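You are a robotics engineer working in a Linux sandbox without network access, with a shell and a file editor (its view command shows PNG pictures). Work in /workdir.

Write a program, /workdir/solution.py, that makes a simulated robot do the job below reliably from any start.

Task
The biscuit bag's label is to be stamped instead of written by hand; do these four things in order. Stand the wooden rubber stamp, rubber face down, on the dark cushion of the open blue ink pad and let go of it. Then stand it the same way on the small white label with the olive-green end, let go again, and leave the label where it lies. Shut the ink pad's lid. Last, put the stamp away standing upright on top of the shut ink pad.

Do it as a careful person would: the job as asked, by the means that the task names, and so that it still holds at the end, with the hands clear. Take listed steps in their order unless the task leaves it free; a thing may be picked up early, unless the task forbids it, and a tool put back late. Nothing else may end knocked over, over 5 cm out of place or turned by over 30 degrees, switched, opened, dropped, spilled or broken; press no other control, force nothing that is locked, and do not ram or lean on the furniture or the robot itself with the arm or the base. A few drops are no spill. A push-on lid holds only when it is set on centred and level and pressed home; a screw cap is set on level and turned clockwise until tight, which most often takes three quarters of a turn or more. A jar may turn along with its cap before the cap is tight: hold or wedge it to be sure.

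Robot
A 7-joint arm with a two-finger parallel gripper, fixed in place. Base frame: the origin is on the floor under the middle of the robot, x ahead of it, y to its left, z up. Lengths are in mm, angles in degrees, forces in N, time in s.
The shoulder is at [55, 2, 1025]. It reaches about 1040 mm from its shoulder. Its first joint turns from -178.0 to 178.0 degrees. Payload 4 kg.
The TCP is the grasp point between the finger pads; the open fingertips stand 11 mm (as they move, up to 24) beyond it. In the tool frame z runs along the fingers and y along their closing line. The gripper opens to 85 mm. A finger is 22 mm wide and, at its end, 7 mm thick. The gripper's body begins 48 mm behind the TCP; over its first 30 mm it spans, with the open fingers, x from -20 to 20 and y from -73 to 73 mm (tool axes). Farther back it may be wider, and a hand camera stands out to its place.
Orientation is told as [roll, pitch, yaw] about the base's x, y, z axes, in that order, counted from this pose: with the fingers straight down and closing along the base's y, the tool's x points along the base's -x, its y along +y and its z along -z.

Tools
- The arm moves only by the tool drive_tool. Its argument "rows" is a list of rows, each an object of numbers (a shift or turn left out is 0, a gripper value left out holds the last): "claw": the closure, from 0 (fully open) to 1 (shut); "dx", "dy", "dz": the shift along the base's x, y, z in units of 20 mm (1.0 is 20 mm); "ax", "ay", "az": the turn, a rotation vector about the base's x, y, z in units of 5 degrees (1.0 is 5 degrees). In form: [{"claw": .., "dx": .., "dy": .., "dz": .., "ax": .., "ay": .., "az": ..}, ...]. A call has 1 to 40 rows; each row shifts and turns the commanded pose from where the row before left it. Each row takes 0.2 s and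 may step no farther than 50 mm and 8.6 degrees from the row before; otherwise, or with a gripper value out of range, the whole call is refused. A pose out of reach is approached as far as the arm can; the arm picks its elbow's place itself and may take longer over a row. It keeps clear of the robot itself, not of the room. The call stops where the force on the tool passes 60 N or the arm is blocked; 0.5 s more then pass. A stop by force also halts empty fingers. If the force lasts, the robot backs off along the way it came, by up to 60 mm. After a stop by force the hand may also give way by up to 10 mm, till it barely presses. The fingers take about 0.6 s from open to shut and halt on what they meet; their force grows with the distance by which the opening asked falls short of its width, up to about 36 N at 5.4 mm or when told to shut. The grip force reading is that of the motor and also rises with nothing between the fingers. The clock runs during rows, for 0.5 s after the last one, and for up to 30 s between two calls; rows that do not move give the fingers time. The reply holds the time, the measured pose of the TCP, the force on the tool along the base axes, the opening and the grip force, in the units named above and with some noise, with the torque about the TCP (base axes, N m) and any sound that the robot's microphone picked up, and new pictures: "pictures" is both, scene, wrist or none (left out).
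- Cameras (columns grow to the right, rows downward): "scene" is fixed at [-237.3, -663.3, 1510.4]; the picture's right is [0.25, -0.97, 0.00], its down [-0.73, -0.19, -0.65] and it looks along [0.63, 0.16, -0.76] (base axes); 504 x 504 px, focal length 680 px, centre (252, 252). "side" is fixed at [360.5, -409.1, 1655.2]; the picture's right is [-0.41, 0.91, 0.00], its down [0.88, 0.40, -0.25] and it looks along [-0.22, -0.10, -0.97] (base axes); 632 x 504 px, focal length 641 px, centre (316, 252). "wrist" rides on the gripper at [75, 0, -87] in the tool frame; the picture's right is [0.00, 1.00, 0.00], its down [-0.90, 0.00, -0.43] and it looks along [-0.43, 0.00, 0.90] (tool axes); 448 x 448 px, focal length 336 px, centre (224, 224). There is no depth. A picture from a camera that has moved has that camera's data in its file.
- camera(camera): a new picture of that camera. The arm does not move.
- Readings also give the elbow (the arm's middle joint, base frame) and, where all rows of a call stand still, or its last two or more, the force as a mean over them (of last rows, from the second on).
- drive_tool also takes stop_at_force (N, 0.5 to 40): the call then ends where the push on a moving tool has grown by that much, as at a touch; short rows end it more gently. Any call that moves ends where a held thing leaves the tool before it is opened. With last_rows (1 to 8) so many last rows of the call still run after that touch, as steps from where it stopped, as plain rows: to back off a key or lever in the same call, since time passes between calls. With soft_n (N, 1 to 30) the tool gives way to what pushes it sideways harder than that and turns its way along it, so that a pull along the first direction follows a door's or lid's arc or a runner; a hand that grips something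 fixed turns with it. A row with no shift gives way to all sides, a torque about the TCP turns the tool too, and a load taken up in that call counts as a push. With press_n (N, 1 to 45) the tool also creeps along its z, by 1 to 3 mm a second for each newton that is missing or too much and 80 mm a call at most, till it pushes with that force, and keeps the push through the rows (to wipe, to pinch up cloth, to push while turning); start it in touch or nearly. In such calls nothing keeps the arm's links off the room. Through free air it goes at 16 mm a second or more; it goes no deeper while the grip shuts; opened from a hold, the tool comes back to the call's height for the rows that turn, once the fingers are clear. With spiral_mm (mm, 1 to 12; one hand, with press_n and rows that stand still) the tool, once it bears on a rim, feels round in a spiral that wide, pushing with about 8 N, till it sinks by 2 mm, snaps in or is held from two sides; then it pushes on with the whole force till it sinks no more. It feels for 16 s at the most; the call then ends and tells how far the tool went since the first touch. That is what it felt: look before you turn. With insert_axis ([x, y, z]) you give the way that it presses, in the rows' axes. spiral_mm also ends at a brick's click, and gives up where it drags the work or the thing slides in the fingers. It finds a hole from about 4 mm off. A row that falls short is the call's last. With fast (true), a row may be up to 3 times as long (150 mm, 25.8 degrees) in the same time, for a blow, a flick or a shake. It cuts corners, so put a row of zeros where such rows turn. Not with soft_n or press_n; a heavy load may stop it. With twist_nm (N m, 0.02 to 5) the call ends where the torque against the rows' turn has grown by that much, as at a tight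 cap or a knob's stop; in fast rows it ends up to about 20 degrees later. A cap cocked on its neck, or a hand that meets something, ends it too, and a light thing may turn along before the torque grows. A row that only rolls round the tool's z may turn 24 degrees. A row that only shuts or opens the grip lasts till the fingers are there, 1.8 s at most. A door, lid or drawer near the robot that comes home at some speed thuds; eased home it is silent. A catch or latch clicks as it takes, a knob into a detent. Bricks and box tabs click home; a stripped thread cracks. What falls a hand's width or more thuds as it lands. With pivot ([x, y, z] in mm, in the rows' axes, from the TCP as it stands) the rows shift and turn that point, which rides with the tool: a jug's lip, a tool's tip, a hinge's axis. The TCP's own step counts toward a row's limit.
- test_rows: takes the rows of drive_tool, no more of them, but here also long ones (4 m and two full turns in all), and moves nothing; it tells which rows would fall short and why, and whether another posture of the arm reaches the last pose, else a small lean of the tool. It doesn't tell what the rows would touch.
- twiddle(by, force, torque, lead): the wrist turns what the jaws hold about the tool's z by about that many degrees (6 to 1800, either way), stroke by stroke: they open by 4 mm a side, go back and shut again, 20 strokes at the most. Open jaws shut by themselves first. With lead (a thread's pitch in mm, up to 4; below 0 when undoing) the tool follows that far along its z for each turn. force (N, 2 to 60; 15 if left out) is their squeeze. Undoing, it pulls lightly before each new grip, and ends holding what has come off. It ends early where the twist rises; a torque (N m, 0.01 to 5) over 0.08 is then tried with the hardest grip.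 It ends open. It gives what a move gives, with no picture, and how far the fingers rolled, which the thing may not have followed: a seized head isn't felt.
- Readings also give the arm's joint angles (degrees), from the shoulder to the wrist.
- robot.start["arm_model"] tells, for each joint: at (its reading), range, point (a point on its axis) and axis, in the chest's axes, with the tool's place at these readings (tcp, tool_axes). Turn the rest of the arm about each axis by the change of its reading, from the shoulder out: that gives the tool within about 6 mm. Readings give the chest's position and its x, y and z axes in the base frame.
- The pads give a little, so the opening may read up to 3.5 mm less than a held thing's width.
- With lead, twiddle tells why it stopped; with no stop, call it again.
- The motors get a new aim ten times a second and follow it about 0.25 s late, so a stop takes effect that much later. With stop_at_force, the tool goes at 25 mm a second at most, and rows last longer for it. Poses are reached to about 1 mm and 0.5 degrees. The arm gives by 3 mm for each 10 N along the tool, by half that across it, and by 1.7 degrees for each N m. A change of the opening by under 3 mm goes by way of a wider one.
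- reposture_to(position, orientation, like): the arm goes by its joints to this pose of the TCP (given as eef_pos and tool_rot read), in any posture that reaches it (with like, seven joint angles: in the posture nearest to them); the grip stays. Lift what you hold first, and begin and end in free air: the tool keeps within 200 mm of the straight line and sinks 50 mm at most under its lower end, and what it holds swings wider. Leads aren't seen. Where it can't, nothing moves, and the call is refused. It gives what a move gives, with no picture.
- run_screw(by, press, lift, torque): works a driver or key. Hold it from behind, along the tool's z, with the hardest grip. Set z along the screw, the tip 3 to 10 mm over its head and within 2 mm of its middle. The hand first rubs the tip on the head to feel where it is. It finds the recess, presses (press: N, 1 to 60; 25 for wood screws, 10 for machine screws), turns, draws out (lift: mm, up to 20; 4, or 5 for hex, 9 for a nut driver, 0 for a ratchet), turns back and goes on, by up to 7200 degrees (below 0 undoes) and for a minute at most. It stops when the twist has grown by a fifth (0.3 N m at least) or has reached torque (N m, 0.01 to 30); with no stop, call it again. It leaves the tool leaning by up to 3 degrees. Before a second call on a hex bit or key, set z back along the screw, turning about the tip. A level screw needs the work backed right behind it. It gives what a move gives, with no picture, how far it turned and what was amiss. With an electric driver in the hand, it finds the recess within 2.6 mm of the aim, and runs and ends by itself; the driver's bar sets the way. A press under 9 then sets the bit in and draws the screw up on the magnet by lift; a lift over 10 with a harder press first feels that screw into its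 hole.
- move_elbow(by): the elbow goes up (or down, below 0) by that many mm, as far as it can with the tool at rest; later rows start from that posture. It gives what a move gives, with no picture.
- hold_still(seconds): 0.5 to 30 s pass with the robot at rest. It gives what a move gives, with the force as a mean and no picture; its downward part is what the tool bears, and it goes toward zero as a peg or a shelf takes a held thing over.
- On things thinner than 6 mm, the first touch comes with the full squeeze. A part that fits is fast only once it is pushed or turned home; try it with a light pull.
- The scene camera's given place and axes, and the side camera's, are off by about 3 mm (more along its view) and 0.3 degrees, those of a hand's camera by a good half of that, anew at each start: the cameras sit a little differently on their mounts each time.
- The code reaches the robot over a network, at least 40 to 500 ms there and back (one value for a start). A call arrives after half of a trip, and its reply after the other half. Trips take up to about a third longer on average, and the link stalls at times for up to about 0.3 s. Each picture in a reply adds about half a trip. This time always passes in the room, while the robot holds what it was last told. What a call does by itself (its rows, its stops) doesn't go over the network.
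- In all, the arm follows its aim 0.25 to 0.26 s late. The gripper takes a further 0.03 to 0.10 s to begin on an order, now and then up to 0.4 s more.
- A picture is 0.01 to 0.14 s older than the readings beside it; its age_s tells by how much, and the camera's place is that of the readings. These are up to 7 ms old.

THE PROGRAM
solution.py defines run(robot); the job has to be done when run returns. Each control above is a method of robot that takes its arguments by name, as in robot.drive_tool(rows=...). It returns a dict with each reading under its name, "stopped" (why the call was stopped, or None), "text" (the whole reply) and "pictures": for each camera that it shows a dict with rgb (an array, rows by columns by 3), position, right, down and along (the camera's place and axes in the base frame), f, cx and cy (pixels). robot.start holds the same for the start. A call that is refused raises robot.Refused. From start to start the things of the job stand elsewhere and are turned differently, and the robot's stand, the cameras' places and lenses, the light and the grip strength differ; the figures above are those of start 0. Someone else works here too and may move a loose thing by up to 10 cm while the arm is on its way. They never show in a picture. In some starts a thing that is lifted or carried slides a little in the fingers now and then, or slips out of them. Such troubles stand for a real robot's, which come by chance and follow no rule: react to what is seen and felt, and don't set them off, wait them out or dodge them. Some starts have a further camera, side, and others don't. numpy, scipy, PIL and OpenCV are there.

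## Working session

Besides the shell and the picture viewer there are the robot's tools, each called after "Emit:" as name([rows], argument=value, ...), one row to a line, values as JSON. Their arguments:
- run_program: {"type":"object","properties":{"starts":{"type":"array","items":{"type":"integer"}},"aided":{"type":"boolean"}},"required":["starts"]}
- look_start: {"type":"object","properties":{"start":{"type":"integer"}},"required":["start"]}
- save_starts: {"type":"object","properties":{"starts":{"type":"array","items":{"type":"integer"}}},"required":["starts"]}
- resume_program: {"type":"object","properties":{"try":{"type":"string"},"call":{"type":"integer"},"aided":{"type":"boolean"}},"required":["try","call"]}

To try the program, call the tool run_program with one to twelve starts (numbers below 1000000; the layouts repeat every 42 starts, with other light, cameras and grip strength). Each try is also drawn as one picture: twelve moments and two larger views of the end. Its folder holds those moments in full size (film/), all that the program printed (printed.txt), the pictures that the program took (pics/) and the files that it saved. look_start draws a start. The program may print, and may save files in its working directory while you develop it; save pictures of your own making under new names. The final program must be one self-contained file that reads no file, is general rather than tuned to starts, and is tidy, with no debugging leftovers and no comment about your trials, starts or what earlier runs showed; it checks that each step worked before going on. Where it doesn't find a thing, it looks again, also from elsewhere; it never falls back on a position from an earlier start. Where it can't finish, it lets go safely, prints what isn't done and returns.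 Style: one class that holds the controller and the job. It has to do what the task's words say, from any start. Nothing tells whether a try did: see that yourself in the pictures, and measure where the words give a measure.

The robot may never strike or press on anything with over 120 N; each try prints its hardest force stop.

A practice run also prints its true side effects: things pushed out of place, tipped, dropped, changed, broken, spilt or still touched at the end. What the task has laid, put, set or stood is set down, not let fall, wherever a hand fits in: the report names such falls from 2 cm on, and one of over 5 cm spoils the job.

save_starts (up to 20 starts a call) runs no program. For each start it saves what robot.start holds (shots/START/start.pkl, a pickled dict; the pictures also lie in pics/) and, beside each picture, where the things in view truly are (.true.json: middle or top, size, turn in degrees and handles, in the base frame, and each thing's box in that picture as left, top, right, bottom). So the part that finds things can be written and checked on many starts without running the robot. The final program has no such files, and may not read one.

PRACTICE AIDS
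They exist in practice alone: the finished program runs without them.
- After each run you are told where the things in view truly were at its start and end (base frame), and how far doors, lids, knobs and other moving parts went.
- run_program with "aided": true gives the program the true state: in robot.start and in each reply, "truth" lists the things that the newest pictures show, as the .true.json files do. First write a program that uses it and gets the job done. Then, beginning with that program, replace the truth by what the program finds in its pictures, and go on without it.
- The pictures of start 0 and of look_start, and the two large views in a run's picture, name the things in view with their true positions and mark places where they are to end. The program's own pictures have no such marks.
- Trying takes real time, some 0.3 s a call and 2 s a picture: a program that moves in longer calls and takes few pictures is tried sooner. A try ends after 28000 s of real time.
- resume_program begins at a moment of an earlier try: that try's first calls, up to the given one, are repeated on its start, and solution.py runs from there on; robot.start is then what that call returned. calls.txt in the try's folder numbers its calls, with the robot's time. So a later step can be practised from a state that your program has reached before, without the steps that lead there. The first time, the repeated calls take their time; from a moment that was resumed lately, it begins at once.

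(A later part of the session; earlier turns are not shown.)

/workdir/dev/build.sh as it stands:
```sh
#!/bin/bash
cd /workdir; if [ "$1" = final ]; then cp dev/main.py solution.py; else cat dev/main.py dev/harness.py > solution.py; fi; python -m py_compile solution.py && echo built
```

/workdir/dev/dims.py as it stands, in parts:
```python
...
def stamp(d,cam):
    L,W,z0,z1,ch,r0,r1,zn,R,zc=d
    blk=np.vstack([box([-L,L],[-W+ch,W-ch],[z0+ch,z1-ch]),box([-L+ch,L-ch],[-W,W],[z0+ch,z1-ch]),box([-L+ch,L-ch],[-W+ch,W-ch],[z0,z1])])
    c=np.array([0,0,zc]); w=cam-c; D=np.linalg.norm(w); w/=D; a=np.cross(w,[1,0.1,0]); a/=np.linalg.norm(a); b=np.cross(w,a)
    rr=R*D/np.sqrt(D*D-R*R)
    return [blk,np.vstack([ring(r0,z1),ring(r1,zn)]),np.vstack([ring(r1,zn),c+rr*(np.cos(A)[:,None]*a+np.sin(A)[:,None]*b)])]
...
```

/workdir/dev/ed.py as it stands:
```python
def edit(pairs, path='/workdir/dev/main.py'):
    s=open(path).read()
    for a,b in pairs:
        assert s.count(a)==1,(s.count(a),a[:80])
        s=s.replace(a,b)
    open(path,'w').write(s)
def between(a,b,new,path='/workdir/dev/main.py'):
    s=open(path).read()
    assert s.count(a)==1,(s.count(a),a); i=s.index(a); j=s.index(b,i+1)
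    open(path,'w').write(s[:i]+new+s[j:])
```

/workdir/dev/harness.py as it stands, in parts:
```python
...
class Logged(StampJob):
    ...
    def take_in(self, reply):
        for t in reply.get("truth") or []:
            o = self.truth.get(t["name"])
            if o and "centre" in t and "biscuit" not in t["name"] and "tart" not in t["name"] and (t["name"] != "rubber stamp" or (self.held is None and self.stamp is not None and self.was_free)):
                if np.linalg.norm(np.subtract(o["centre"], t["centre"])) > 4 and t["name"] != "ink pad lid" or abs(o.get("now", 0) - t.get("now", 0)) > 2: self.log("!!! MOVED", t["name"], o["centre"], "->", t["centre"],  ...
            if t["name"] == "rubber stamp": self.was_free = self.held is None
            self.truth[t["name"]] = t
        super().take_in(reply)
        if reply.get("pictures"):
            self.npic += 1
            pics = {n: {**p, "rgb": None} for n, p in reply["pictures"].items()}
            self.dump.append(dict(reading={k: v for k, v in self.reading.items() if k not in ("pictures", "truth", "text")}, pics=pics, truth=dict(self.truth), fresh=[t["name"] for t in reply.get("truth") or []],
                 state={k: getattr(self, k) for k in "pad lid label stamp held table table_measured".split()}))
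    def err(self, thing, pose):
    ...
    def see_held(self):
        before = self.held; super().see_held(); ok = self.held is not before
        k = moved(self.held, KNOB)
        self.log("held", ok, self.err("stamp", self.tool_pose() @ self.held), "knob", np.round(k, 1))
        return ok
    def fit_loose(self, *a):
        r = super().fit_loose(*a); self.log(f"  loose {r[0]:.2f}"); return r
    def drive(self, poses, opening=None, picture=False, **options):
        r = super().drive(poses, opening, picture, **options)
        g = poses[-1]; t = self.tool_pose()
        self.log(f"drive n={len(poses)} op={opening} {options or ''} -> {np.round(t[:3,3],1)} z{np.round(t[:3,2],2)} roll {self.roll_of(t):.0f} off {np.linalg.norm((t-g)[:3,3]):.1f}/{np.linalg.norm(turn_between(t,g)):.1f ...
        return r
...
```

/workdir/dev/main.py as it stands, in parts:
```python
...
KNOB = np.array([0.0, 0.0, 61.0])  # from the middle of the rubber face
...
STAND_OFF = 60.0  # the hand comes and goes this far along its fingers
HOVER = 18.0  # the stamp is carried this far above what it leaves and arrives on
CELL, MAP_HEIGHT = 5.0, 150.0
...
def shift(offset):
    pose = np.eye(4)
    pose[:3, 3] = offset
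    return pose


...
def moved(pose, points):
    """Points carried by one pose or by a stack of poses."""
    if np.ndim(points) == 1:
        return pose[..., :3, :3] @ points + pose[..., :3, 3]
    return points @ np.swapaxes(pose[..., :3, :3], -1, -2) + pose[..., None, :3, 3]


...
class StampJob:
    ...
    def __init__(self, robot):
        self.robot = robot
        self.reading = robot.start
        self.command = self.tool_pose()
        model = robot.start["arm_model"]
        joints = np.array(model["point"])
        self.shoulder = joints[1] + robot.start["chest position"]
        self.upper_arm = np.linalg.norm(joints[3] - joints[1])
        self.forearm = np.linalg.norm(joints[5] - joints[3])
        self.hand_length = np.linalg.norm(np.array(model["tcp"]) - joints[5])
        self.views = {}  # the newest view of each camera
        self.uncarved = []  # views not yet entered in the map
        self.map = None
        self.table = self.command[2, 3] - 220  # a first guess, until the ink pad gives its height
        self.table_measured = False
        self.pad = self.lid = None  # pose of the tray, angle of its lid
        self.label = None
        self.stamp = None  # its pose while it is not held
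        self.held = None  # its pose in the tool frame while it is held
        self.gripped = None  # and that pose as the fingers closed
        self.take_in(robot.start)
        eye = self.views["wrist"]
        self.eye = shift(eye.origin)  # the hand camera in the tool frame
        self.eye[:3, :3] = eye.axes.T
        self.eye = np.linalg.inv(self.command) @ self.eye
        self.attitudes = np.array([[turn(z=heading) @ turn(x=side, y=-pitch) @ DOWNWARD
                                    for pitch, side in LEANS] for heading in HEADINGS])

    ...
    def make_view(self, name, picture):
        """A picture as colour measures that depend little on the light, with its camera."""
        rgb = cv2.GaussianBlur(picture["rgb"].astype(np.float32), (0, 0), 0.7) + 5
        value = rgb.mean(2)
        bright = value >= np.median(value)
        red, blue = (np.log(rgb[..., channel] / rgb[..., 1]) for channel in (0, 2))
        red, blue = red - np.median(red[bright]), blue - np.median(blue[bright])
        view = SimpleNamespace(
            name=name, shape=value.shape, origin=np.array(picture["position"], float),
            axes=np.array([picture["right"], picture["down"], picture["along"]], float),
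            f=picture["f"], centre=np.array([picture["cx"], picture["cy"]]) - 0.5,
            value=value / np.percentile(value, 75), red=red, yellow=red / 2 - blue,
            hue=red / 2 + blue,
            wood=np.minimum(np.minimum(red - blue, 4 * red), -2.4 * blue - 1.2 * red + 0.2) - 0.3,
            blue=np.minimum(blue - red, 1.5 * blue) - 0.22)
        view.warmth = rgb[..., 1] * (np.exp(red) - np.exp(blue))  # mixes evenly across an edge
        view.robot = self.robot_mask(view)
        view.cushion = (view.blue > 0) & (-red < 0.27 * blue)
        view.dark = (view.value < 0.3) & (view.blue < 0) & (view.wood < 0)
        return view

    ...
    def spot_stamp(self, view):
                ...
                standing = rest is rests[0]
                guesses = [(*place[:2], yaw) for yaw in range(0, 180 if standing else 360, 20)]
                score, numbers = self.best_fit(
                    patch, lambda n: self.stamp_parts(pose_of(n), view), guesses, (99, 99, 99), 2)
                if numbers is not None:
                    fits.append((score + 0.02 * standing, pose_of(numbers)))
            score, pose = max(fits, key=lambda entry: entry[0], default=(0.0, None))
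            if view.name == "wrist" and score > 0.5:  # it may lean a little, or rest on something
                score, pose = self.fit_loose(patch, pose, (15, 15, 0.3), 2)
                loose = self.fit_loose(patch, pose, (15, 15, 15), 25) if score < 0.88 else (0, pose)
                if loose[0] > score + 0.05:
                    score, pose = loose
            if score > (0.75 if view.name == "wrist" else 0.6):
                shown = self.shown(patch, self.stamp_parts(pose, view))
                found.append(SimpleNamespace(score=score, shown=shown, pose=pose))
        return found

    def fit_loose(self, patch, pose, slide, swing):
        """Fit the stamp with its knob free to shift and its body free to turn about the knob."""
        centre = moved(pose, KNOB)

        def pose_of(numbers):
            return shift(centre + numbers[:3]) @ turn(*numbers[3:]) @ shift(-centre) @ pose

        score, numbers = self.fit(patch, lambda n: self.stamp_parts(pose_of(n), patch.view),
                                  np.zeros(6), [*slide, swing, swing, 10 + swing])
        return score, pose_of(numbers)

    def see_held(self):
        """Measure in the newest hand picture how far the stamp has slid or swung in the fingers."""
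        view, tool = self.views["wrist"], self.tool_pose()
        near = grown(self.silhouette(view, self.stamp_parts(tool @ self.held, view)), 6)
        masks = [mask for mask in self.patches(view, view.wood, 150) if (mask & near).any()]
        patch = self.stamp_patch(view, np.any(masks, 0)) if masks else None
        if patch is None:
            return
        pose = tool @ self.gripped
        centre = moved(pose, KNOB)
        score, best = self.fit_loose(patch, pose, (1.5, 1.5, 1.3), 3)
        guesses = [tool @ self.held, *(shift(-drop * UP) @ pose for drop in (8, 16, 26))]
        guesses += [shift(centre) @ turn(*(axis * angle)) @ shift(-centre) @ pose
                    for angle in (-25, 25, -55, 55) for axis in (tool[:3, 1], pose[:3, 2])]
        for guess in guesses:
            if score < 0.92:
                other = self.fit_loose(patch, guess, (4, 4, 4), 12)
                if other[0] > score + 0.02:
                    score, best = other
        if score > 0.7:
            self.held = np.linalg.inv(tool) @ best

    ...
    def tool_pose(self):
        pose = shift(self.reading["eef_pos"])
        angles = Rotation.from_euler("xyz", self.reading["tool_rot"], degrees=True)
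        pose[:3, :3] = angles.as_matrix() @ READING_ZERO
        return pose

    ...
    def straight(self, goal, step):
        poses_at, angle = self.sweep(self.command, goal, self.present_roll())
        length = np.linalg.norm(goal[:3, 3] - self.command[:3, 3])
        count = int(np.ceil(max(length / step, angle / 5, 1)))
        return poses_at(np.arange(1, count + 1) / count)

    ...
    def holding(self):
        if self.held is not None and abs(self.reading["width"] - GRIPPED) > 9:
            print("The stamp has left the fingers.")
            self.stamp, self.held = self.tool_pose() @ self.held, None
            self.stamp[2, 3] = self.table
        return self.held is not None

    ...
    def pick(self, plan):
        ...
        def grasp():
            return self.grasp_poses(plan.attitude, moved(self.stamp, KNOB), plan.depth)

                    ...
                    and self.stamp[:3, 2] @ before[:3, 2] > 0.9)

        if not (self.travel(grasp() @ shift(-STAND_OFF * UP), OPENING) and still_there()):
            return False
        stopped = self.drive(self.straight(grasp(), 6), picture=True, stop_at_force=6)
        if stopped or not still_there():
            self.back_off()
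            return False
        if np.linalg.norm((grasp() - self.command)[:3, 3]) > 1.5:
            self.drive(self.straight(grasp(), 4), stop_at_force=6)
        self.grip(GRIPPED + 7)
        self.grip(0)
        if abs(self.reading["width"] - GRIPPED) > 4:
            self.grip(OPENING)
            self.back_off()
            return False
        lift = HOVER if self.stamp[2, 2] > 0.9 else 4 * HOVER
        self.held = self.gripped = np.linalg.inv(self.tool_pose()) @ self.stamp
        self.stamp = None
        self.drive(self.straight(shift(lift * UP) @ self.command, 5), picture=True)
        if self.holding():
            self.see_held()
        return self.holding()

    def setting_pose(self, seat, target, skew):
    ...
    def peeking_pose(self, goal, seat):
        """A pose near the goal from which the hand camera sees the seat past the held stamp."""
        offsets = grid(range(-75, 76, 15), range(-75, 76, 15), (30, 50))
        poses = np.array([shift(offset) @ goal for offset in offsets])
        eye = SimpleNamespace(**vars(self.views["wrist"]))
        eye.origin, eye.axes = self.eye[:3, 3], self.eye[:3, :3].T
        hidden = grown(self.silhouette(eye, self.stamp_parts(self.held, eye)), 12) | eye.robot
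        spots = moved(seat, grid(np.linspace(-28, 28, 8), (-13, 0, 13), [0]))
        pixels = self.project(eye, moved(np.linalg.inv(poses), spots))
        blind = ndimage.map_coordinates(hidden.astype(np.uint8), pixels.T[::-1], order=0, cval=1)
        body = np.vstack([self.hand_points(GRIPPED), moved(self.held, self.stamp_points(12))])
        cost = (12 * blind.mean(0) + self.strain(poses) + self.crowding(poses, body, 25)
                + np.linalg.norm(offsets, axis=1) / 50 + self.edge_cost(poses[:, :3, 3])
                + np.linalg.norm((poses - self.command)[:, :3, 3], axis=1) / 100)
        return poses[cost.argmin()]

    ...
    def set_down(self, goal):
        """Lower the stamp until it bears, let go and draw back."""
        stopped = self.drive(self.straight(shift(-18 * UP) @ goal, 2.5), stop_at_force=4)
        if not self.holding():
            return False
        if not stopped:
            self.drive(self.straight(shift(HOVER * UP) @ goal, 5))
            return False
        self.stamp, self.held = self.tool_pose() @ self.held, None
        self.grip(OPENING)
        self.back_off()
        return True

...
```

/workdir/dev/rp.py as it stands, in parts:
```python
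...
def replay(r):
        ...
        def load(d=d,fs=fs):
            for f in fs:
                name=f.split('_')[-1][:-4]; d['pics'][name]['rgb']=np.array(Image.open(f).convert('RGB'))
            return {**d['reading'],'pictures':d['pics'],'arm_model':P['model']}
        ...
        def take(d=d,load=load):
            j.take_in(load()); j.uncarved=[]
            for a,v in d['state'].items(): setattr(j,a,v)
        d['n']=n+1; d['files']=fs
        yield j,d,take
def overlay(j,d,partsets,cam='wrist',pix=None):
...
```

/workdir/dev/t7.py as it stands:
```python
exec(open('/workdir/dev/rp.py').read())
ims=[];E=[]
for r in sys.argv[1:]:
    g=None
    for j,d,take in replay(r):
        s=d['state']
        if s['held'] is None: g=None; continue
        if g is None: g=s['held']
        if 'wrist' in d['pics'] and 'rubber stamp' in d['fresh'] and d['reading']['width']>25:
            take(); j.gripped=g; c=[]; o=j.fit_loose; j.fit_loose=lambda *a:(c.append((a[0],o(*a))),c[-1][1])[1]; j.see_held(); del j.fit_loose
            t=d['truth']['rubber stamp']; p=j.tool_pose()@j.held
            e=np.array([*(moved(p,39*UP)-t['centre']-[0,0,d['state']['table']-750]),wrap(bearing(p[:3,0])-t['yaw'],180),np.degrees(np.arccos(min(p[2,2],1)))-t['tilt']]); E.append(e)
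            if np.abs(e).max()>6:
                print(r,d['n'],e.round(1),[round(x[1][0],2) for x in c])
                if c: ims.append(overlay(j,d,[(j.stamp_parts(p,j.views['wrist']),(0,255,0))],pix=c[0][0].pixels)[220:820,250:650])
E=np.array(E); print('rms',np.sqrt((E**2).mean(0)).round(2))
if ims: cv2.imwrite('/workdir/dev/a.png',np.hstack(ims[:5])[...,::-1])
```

View /workdir/dev/a.png

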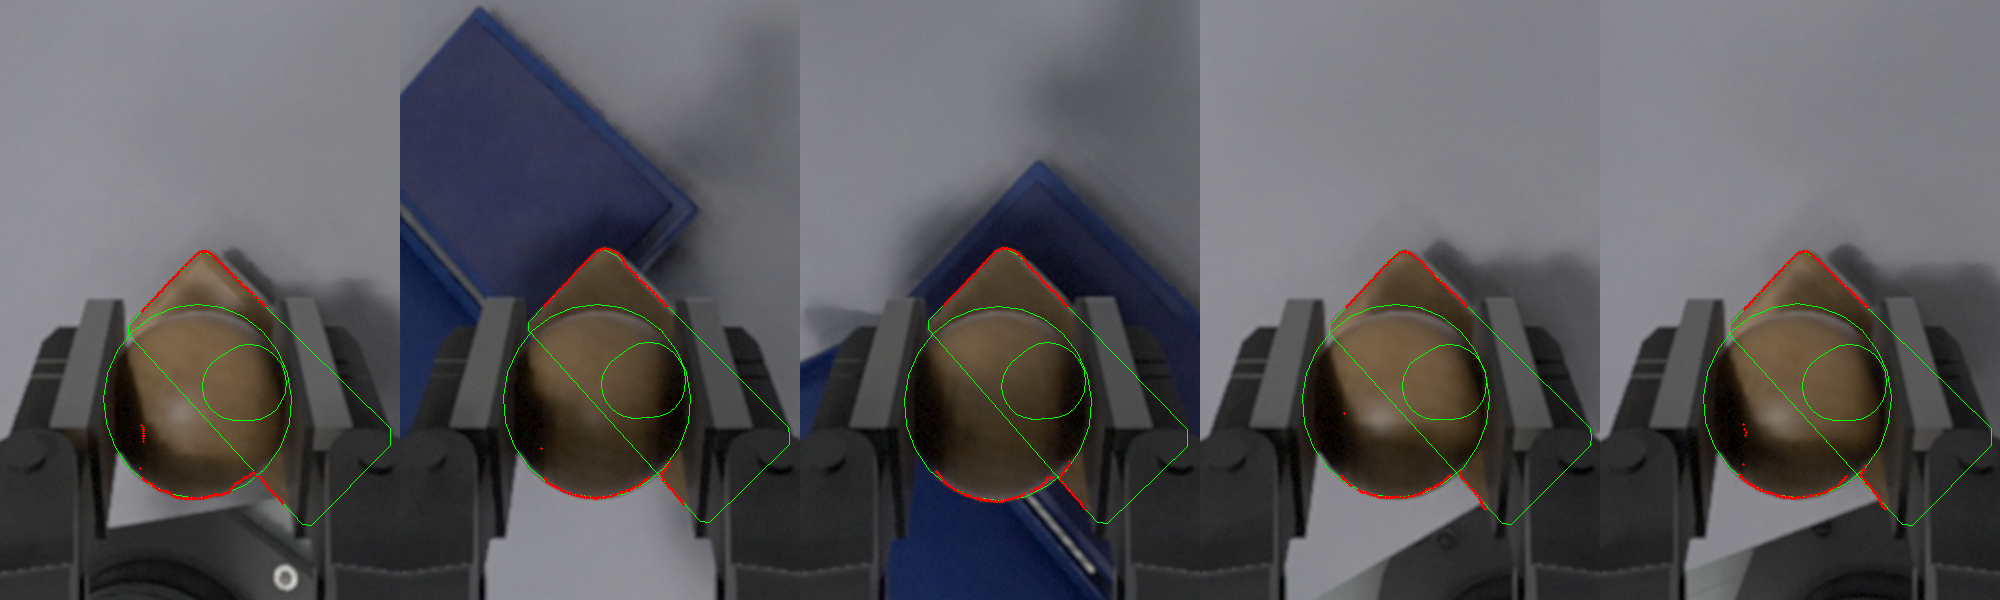

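```bash
cd /workdir; python - <<'EOF'
import sys; sys.path.insert(0,'/workdir/dev')
from ed import *
edit([
("self.fit_loose(patch, pose, (15, 15, 0.3), 2)","self.fit_loose(patch, pose, (15, 15, 0.3), (2, 2, 10))"),
("""                loose = self.fit_loose(patch, pose, (15, 15, 15), 25) if score < 0.88 else (0, pose)
                if loose[0] > score + 0.05:
                    score, pose = loose
""","""                if score < 0.88:
                    loose = self.fit_loose(patch, pose, (15, 15, 15), (25, 25, 25))
                    score, pose = loose if loose[0] > score + 0.05 else (score, pose)
"""),
("[*slide, swing, swing, 10 + swing]","slide + swing"),
("self.fit_loose(patch, pose, (1.5, 1.5, 1.3), 3)","self.fit_loose(patch, pose, (1.5, 1.5, 2), (3, 3, 3))"),
("self.fit_loose(patch, guess, (4, 4, 4), 12)","self.fit_loose(patch, guess, (4, 4, 4), (12, 12, 12))"),
("if other[0] > score + 0.02:","if other[0] > score + 0.03:"),
("HOVER = 18.0","HOVER = 24.0"),
("(30, 50))","(35, 50))"),
("lift = HOVER if self.stamp[2, 2] > 0.9 else 4 * HOVER","lift = HOVER if self.stamp[2, 2] > 0.9 else 3 * HOVER"),
("""        self.map = None
""","""        self.map = None
        self.squint = 0.0  # how far the hand camera's given place is off along the closing line
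"""),
("""        view.warmth = ""","""        if name == "wrist":
            view.origin -= self.squint * self.tool_pose()[:3, 1]
        view.warmth = """),
("""        if np.linalg.norm((grasp() - self.command)[:3, 3]) > 1.5:
            self.drive(self.straight(grasp(), 4), stop_at_force=6)
""","""        error = (grasp() - self.tool_pose())[:3, 3]
        self.drive(self.straight(shift(error) @ self.command, 4), stop_at_force=6)
"""),
("""        if self.holding():
            self.see_held()
        return self.holding()
""","""        if not self.holding():
            return False
        self.see_held()
        aside = np.clip(moved(self.held, KNOB)[1], -4, 4)  # in truth the fingers centre the knob
        self.squint += aside
        self.held = self.gripped = shift((0, -aside, 0)) @ self.held
        return True
"""),
])
edit([('"pad lid label stamp held table table_measured"','"pad lid label stamp held gripped squint table table_measured"')],'/workdir/dev/harness.py')
s=open('/workdir/dev/rp.py').read()
s=s.replace("""            j.take_in(load()); j.uncarved=[]
            for a,v in d['state'].items(): setattr(j,a,v)
""","""            for a,v in d['state'].items(): setattr(j,a,v)
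            j.take_in(load()); j.uncarved=[]
""")
open('/workdir/dev/rp.py','w').write(s)
EOF
python dev/t7.py runs/00[89]_* | cut -c1-100; dev/build.sh
```

```text
runs/008_start1 25 [-0.4  0.2  8.3  0.2  0.4] [np.float64(0.98)]
runs/008_start1 26 [-0.5  1.2  8.6 -0.3 -1.7] [np.float64(0.96)]
runs/008_start1 27 [-0.9  1.   8.5 -1.1  0.6] [np.float64(0.95)]
runs/008_start1 30 [0.  0.8 9.  0.3 1.5] [np.float64(0.97)]
runs/008_start1 31 [-0.5  0.5  8.9  1.   0.7] [np.float64(0.97)]
rms [1.44 1.79 2.56 1.32 1.06]
built
```

Emit:
run_program(starts=[100,101,102,103,104,107,108,110,111,112], aided=true)

```text
start 100: the program ran to its end; ended at 193 s after 56 calls; force stops 0; side effects: none; picture: runs/010_start100/film.png
truly, at the start (base frame, mm): rubber stamp middle [335.0, -377.0, 789.0], turned 13.0 degrees; ink pad middle [792.0, -128.0, 757.0], turned 4.0 degrees; sticky label middle [507.0, -486.0, 752.0], turned -80.0 degrees; ink pad lid middle [787.0, -71.0, 788.0], turned to 115.1 degrees (shut 0.0, open 180.0); tongs middle [650.0, 226.0, 765.0], turned -84.0 degrees
truly, at the end (base frame, mm): rubber stamp middle [793.0, -130.0, 805.0], turned -6.0 degrees; ink pad middle [793.0, -130.0, 757.0], turned 4.0 degrees; sticky label middle [507.0, -486.0, 752.0], turned -80.0 degrees; ink pad lid middle [793.0, -130.0, 765.0], turned to -0.0 degrees (shut 0.0, open 180.0); kitchen scale tare button middle [793.0, 39.0, 769.0], slid to -0.0 (shut 0.0, open 2.0); blue marker pen middle [646.0, -418.0, 822.0], turned -57.0 degrees; kitchen scale middle [875.0, 100.0, 759.0], turned -86.0 degrees; mesh pen holder middle [620.0, -446.0, 796.0], turned -86.0 degrees; tongs middle [650.0, 226.0, 765.0], turned -84.0 degrees
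truly, parts that move: ink pad lid turns from 0 (shut) to 180 (open) degrees: 115.1 at the start, -0 to 115.2 on the way, -0 at the end; kitchen scale tare button slides from 0 (shut) to 2 (open) mm: -0 at the start, -0 to -0 on the way, -0 at the end
Done: find the ink pad, the label and the stamp.
Done: stand the stamp on the cushion.
Done: stand the stamp on the label.
Done: shut the lid.
Done: stand the stamp on the shut ink pad.

start 101: the program ran to its end; ended at 185 s after 55 calls; force stops 0; side effects: none; picture: runs/010_start101/film.png
truly, at the start (base frame, mm): rubber stamp middle [127.0, -489.0, 789.0], turned -18.0 degrees; ink pad middle [279.0, -375.0, 757.0], turned 86.0 degrees; sticky label middle [29.0, -719.0, 752.0], turned -42.0 degrees; ink pad lid middle [222.0, -370.0, 788.0], turned to 115.1 degrees (shut 0.0, open 180.0); mesh pen holder middle [153.0, -653.0, 796.0], turned -131.0 degrees; backing paper middle [29.0, -719.0, 750.0], turned -42.0 degrees; blue marker pen middle [192.0, -652.0, 822.0], turned -102.0 degrees; pillow biscuit middle [-191.0, -770.0, 755.0], turned -114.0 degrees; blue marker cap middle [181.0, -663.0, 768.0], turned -102.0 degrees; pillow biscuit middle [-173.0, -795.0, 767.0], turned -22.0 degrees
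truly, at the end (base frame, mm): rubber stamp middle [284.0, -377.0, 805.0], turned -82.0 degrees; ink pad middle [287.0, -376.0, 757.0], turned 87.0 degrees; sticky label middle [30.0, -720.0, 752.0], turned -42.0 degrees; ink pad lid middle [287.0, -376.0, 765.0], turned to -0.0 degrees (shut 0.0, open 180.0); blue marker pen middle [192.0, -652.0, 822.0], turned -102.0 degrees; kitchen scale tare button middle [588.0, -462.0, 769.0], slid to -0.0 (shut 0.0, open 2.0); mesh pen holder middle [153.0, -653.0, 796.0], turned -131.0 degrees; blue marker cap middle [181.0, -663.0, 768.0], turned -102.0 degrees; tongs middle [619.0, -230.0, 765.0], turned -129.0 degrees; kitchen scale middle [689.0, -477.0, 759.0], turned -131.0 degrees
truly, parts that move: ink pad lid turns from 0 (shut) to 180 (open) degrees: 115.1 at the start, -0 to 115.2 on the way, -0 at the end; kitchen scale tare button slides from 0 (shut) to 2 (open) mm: -0 at the start, -0 to -0 on the way, -0 at the end
Done: find the ink pad, the label and the stamp.
Done: stand the stamp on the cushion.
Done: stand the stamp on the label.
Done: shut the lid.
Done: stand the stamp on the shut ink pad.

start 102: the program ran to its end; ended at 257 s after 80 calls; force stops 0; side effects: none; picture: runs/010_start102/film.png
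truly, at the start (base frame, mm): rubber stamp middle [387.0, -310.0, 789.0], turned 101.0 degrees; ink pad middle [752.0, -294.0, 757.0], turned -172.0 degrees; sticky label middle [487.0, -548.0, 752.0], turned 24.0 degrees; ink pad lid middle [760.0, -351.0, 788.0], turned to 115.1 degrees (shut 0.0, open 180.0); tongs middle [600.0, 225.0, 765.0], turned -84.0 degrees; kitchen scale tare button middle [743.0, 39.0, 769.0], slid to -0.0 (shut 0.0, open 2.0); kitchen scale middle [825.0, 100.0, 759.0], turned -86.0 degrees; pillow biscuit middle [713.0, 295.0, 759.0], turned -27.0 degrees
truly, at the end (base frame, mm): rubber stamp middle [752.0, -291.0, 805.0], turned 178.0 degrees; ink pad middle [752.0, -293.0, 757.0], turned -172.0 degrees; sticky label middle [487.0, -548.0, 752.0], turned 25.0 degrees; ink pad lid middle [752.0, -293.0, 765.0], turned to -0.0 degrees (shut 0.0, open 180.0); blue marker pen middle [596.0, -547.0, 822.0], turned -57.0 degrees; kitchen scale tare button middle [743.0, 39.0, 769.0], slid to -0.0 (shut 0.0, open 2.0); blue marker cap middle [596.0, -563.0, 768.0], turned -57.0 degrees; mesh pen holder middle [570.0, -575.0, 796.0], turned -86.0 degrees; kitchen scale middle [825.0, 100.0, 759.0], turned -86.0 degrees; backing paper middle [487.0, -548.0, 750.0], turned 25.0 degrees
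truly, parts that move: ink pad lid turns from 0 (shut) to 180 (open) degrees: 115.1 at the start, -0 to 115.3 on the way, -0 at the end; kitchen scale tare button slides from 0 (shut) to 2 (open) mm: -0 at the start, -0 to -0 on the way, -0 at the end
Done: find the ink pad, the label and the stamp.
Done: stand the stamp on the cushion.
The stamp has left the fingers.
Done: stand the stamp on the label.
Done: shut the lid.
Done: stand the stamp on the shut ink pad.

start 103: the program ran to its end; ended at 263 s after 93 calls; force stops 0; side effects: none; picture: runs/010_start103/film.png
truly, at the start (base frame, mm): rubber stamp middle [59.0, -494.0, 789.0], turned 34.0 degrees; ink pad middle [324.0, -535.0, 757.0], turned -101.0 degrees; sticky label middle [69.0, -590.0, 752.0], turned 80.0 degrees; ink pad lid middle [381.0, -546.0, 788.0], turned to 115.1 degrees (shut 0.0, open 180.0); kitchen scale tare button middle [589.0, -462.0, 769.0], slid to -0.0 (shut 0.0, open 2.0); backing paper middle [69.0, -590.0, 750.0], turned 80.0 degrees; tongs middle [619.0, -229.0, 765.0], turned -129.0 degrees; kitchen scale middle [690.0, -477.0, 759.0], turned -131.0 degrees
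truly, at the end (base frame, mm): rubber stamp middle [321.0, -536.0, 805.0], turned -101.0 degrees; ink pad middle [324.0, -535.0, 757.0], turned -101.0 degrees; sticky label middle [69.0, -590.0, 752.0], turned 81.0 degrees; ink pad lid middle [324.0, -535.0, 765.0], turned to -0.0 degrees (shut 0.0, open 180.0); kitchen scale tare button middle [589.0, -462.0, 769.0], slid to -0.0 (shut 0.0, open 2.0); backing paper middle [69.0, -590.0, 750.0], turned 81.0 degrees; blue marker pen middle [61.0, -783.0, 822.0], turned -102.0 degrees; kitchen scale middle [690.0, -477.0, 759.0], turned -131.0 degrees; blue marker cap middle [50.0, -794.0, 768.0], turned -102.0 degrees; mesh pen holder middle [23.0, -783.0, 796.0], turned -131.0 degrees
truly, parts that move: ink pad lid turns from 0 (shut) to 180 (open) degrees: 115.1 at the start, -0 to 115.3 on the way, -0 at the end; kitchen scale tare button slides from 0 (shut) to 2 (open) mm: -0 at the start, -0 to -0 on the way, -0 at the end
Done: find the ink pad, the label and the stamp.
Done: stand the stamp on the cushion.
Done: stand the stamp on the label.
Done: shut the lid.
Done: stand the stamp on the shut ink pad.

start 104: the program ran to its end; ended at 156 s after 55 calls; force stops 0; side effects: none; picture: runs/010_start104/film.png
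truly, at the start (base frame, mm): rubber stamp middle [64.0, -591.0, 789.0], turned 128.0 degrees; ink pad middle [129.0, -460.0, 757.0], turned 121.0 degrees; sticky label middle [115.0, -676.0, 752.0], turned 144.0 degrees; ink pad lid middle [80.0, -490.0, 788.0], turned to 115.1 degrees (shut 0.0, open 180.0); backing paper middle [115.0, -676.0, 750.0], turned 144.0 degrees; blue marker pen middle [214.0, -771.0, 822.0], turned -102.0 degrees; mesh pen holder middle [176.0, -772.0, 796.0], turned -131.0 degrees; blue marker cap middle [203.0, -782.0, 768.0], turned -102.0 degrees
truly, at the end (base frame, mm): rubber stamp middle [134.0, -460.0, 805.0], turned 131.0 degrees; ink pad middle [132.0, -458.0, 757.0], turned 121.0 degrees; sticky label middle [115.0, -676.0, 752.0], turned 144.0 degrees; ink pad lid middle [132.0, -458.0, 765.0], turned to -0.0 degrees (shut 0.0, open 180.0); backing paper middle [115.0, -676.0, 750.0], turned 144.0 degrees; blue marker pen middle [214.0, -771.0, 822.0], turned -102.0 degrees; mesh pen holder middle [176.0, -772.0, 796.0], turned -131.0 degrees; blue marker cap middle [203.0, -782.0, 768.0], turned -102.0 degrees
truly, parts that move: ink pad lid turns from 0 (shut) to 180 (open) degrees: 115.1 at the start, -0 to 115.2 on the way, -0 at the end
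Done: find the ink pad, the label and the stamp.
Done: stand the stamp on the cushion.
Done: stand the stamp on the label.
Done: shut the lid.
Done: stand the stamp on the shut ink pad.

start 107: the program ran to its end; ended at 159 s after 57 calls; force stops 0; side effects: none; picture: runs/010_start107/film.png
truly, at the start (base frame, mm): rubber stamp middle [27.0, -511.0, 789.0], turned -140.0 degrees; ink pad middle [308.0, -652.0, 757.0], turned 158.0 degrees; sticky label middle [83.0, -704.0, 752.0], turned -127.0 degrees; ink pad lid middle [286.0, -705.0, 788.0], turned to 115.1 degrees (shut 0.0, open 180.0); backing paper middle [83.0, -704.0, 750.0], turned -127.0 degrees; blue marker pen middle [183.0, -802.0, 822.0], turned -102.0 degrees; mesh pen holder middle [144.0, -803.0, 796.0], turned -131.0 degrees; blue marker cap middle [172.0, -813.0, 768.0], turned -102.0 degrees
truly, at the end (base frame, mm): rubber stamp middle [311.0, -649.0, 805.0], turned -33.0 degrees; ink pad middle [312.0, -648.0, 757.0], turned 158.0 degrees; sticky label middle [83.0, -704.0, 752.0], turned -127.0 degrees; ink pad lid middle [312.0, -648.0, 765.0], turned to -0.0 degrees (shut 0.0, open 180.0); blue marker pen middle [183.0, -802.0, 822.0], turned -102.0 degrees; mesh pen holder middle [144.0, -803.0, 796.0], turned -131.0 degrees; blue marker cap middle [172.0, -813.0, 768.0], turned -102.0 degrees; backing paper middle [83.0, -704.0, 750.0], turned -127.0 degrees; kitchen scale tare button middle [624.0, -568.0, 769.0], slid to -0.0 (shut 0.0, open 2.0)
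truly, parts that move: ink pad lid turns from 0 (shut) to 180 (open) degrees: 115.1 at the start, -0 to 115.2 on the way, -0 at the end; kitchen scale tare button slides from 0 (shut) to 2 (open) mm: -0 at the start, -0 to -0 on the way, -0 at the end
Done: find the ink pad, the label and the stamp.
Done: stand the stamp on the cushion.
Done: stand the stamp on the label.
Done: shut the lid.
Done: stand the stamp on the shut ink pad.

start 108: the program ran to its end; ended at 195 s after 61 calls; force stops 0; side effects: none; picture: runs/010_start108/film.png
truly, at the start (base frame, mm): rubber stamp middle [23.0, -488.0, 789.0], turned -49.0 degrees; ink pad middle [207.0, -317.0, 757.0], turned 152.0 degrees; sticky label middle [46.0, -627.0, 752.0], turned 21.0 degrees; ink pad lid middle [180.0, -367.0, 788.0], turned to 115.1 degrees (shut 0.0, open 180.0); tongs middle [584.0, -265.0, 765.0], turned -129.0 degrees; kitchen scale tare button middle [553.0, -498.0, 769.0], slid to -0.0 (shut 0.0, open 2.0); pillow biscuit middle [695.0, -312.0, 759.0], turned -20.0 degrees; pillow biscuit middle [713.0, -296.0, 759.0], turned -72.0 degrees; pillow biscuit middle [711.0, -330.0, 759.0], turned -52.0 degrees
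truly, at the end (base frame, mm): rubber stamp middle [208.0, -315.0, 805.0], turned -29.0 degrees; ink pad middle [208.0, -316.0, 757.0], turned 152.0 degrees; sticky label middle [48.0, -627.0, 752.0], turned 23.0 degrees; ink pad lid middle [208.0, -316.0, 765.0], turned to -0.0 degrees (shut 0.0, open 180.0); backing paper middle [48.0, -627.0, 750.0], turned 23.0 degrees; blue marker pen middle [120.0, -723.0, 822.0], turned -102.0 degrees; mesh pen holder middle [82.0, -724.0, 796.0], turned -131.0 degrees; kitchen scale tare button middle [553.0, -498.0, 769.0], slid to -0.0 (shut 0.0, open 2.0); blue marker cap middle [109.0, -734.0, 768.0], turned -102.0 degrees; tongs middle [584.0, -265.0, 765.0], turned -129.0 degrees
truly, parts that move: ink pad lid turns from 0 (shut) to 180 (open) degrees: 115.1 at the start, -0 to 115.2 on the way, -0 at the end; kitchen scale tare button slides from 0 (shut) to 2 (open) mm: -0 at the start, -0 to -0 on the way, -0 at the end
Done: find the ink pad, the label and the stamp.
Done: stand the stamp on the cushion.
Done: stand the stamp on the label.
Done: shut the lid.
Done: stand the stamp on the shut ink pad.

start 110: the program ran to its end; ended at 179 s after 58 calls; force stops 0; side effects: none; picture: runs/010_start110/film.png
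truly, at the start (base frame, mm): rubber stamp middle [400.0, -421.0, 789.0], turned -51.0 degrees; ink pad middle [455.0, -257.0, 757.0], turned 135.0 degrees; sticky label middle [489.0, -647.0, 752.0], turned -9.0 degrees; ink pad lid middle [414.0, -298.0, 788.0], turned to 115.1 degrees (shut 0.0, open 180.0); blue marker pen middle [596.0, -578.0, 822.0], turned -57.0 degrees; tongs middle [600.0, 175.0, 765.0], turned -84.0 degrees
truly, at the end (base frame, mm): rubber stamp middle [459.0, -254.0, 805.0], turned 121.0 degrees; ink pad middle [460.0, -253.0, 757.0], turned 134.0 degrees; sticky label middle [489.0, -647.0, 752.0], turned -8.0 degrees; ink pad lid middle [460.0, -253.0, 765.0], turned to -0.0 degrees (shut 0.0, open 180.0); blue marker pen middle [596.0, -578.0, 822.0], turned -57.0 degrees; mesh pen holder middle [570.0, -606.0, 796.0], turned -86.0 degrees; blue marker cap middle [596.0, -594.0, 768.0], turned -57.0 degrees; backing paper middle [489.0, -647.0, 750.0], turned -8.0 degrees
truly, parts that move: ink pad lid turns from 0 (shut) to 180 (open) degrees: 115.1 at the start, -0 to 115.2 on the way, -0 at the end
Done: find the ink pad, the label and the stamp.
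Done: stand the stamp on the cushion.
Done: stand the stamp on the label.
Done: shut the lid.
Done: stand the stamp on the shut ink pad.

start 111: the program ran to its end; ended at 401 s after 119 calls; force stops 0; side effects: none; picture: runs/010_start111/film.png
truly, at the start (base frame, mm): rubber stamp middle [146.0, -538.0, 789.0], turned 123.0 degrees; ink pad middle [289.0, -581.0, 757.0], turned 171.0 degrees; sticky label middle [161.0, -793.0, 752.0], turned 172.0 degrees; ink pad lid middle [280.0, -638.0, 788.0], turned to 115.1 degrees (shut 0.0, open 180.0); mesh pen holder middle [219.0, -728.0, 796.0], turned -131.0 degrees; blue marker pen middle [258.0, -727.0, 822.0], turned -102.0 degrees
truly, at the end (base frame, mm): rubber stamp middle [161.0, -794.0, 791.0], turned 171.0 degrees; ink pad middle [289.0, -581.0, 757.0], turned 171.0 degrees; ink pad lid middle [280.0, -638.0, 788.0], turned to 115.3 degrees (shut 0.0, open 180.0); blue marker pen middle [258.0, -727.0, 822.0], turned -102.0 degrees; mesh pen holder middle [219.0, -728.0, 796.0], turned -131.0 degrees; blue marker cap middle [247.0, -738.0, 768.0], turned -102.0 degrees
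truly, parts that move: ink pad lid turns from 0 (shut) to 180 (open) degrees: 115.1 at the start, 115.1 to 115.3 on the way, 115.3 at the end; kitchen scale tare button slides from 0 (shut) to 2 (open) mm: -0 at the start, -0 to -0 on the way, -0 at the end
Done: find the ink pad, the label and the stamp.
Done: stand the stamp on the cushion.
Done: stand the stamp on the label.
Stopped: the lid would not shut. Not done: shut the lid; stand the stamp on the shut ink pad.

start 112: the program ran to its end; ended at 227 s after 82 calls; force stops 0; side effects: none; picture: runs/010_start112/film.png
truly, at the start (base frame, mm): rubber stamp middle [412.0, -440.0, 789.0], turned -40.0 degrees; ink pad middle [709.0, -242.0, 757.0], turned 66.0 degrees; sticky label middle [575.0, -609.0, 752.0], turned 15.0 degrees; ink pad lid middle [657.0, -218.0, 788.0], turned to 115.1 degrees (shut 0.0, open 180.0); kitchen scale tare button middle [843.0, -11.0, 769.0], slid to -0.0 (shut 0.0, open 2.0); tongs middle [700.0, 175.0, 765.0], turned -84.0 degrees; blue marker pen middle [696.0, -496.0, 822.0], turned -57.0 degrees
truly, at the end (base frame, mm): rubber stamp middle [711.0, -242.0, 805.0], turned 65.0 degrees; ink pad middle [713.0, -244.0, 757.0], turned 66.0 degrees; sticky label middle [575.0, -609.0, 752.0], turned 15.0 degrees; ink pad lid middle [713.0, -244.0, 765.0], turned to -0.0 degrees (shut 0.0, open 180.0); blue marker pen middle [696.0, -496.0, 822.0], turned -57.0 degrees; mesh pen holder middle [670.0, -523.0, 796.0], turned -86.0 degrees; blue marker cap middle [696.0, -511.0, 768.0], turned -57.0 degrees; kitchen scale tare button middle [843.0, -11.0, 769.0], slid to -0.0 (shut 0.0, open 2.0); backing paper middle [575.0, -609.0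, 750.0], turned 15.0 degrees; kitchen scale middle [925.0, 50.0, 759.0], turned -86.0 degrees
truly, parts that move: ink pad lid turns from 0 (shut) to 180 (open) degrees: 115.1 at the start, -0 to 115.3 on the way, -0 at the end; kitchen scale tare button slides from 0 (shut) to 2 (open) mm: -0 at the start, -0 to -0 on the way, -0 at the end
Done: find the ink pad, the label and the stamp.
Done: stand the stamp on the cushion.
The stamp has left the fingers.
Done: stand the stamp on the label.
Done: shut the lid.
Done: stand the stamp on the shut ink pad.
```

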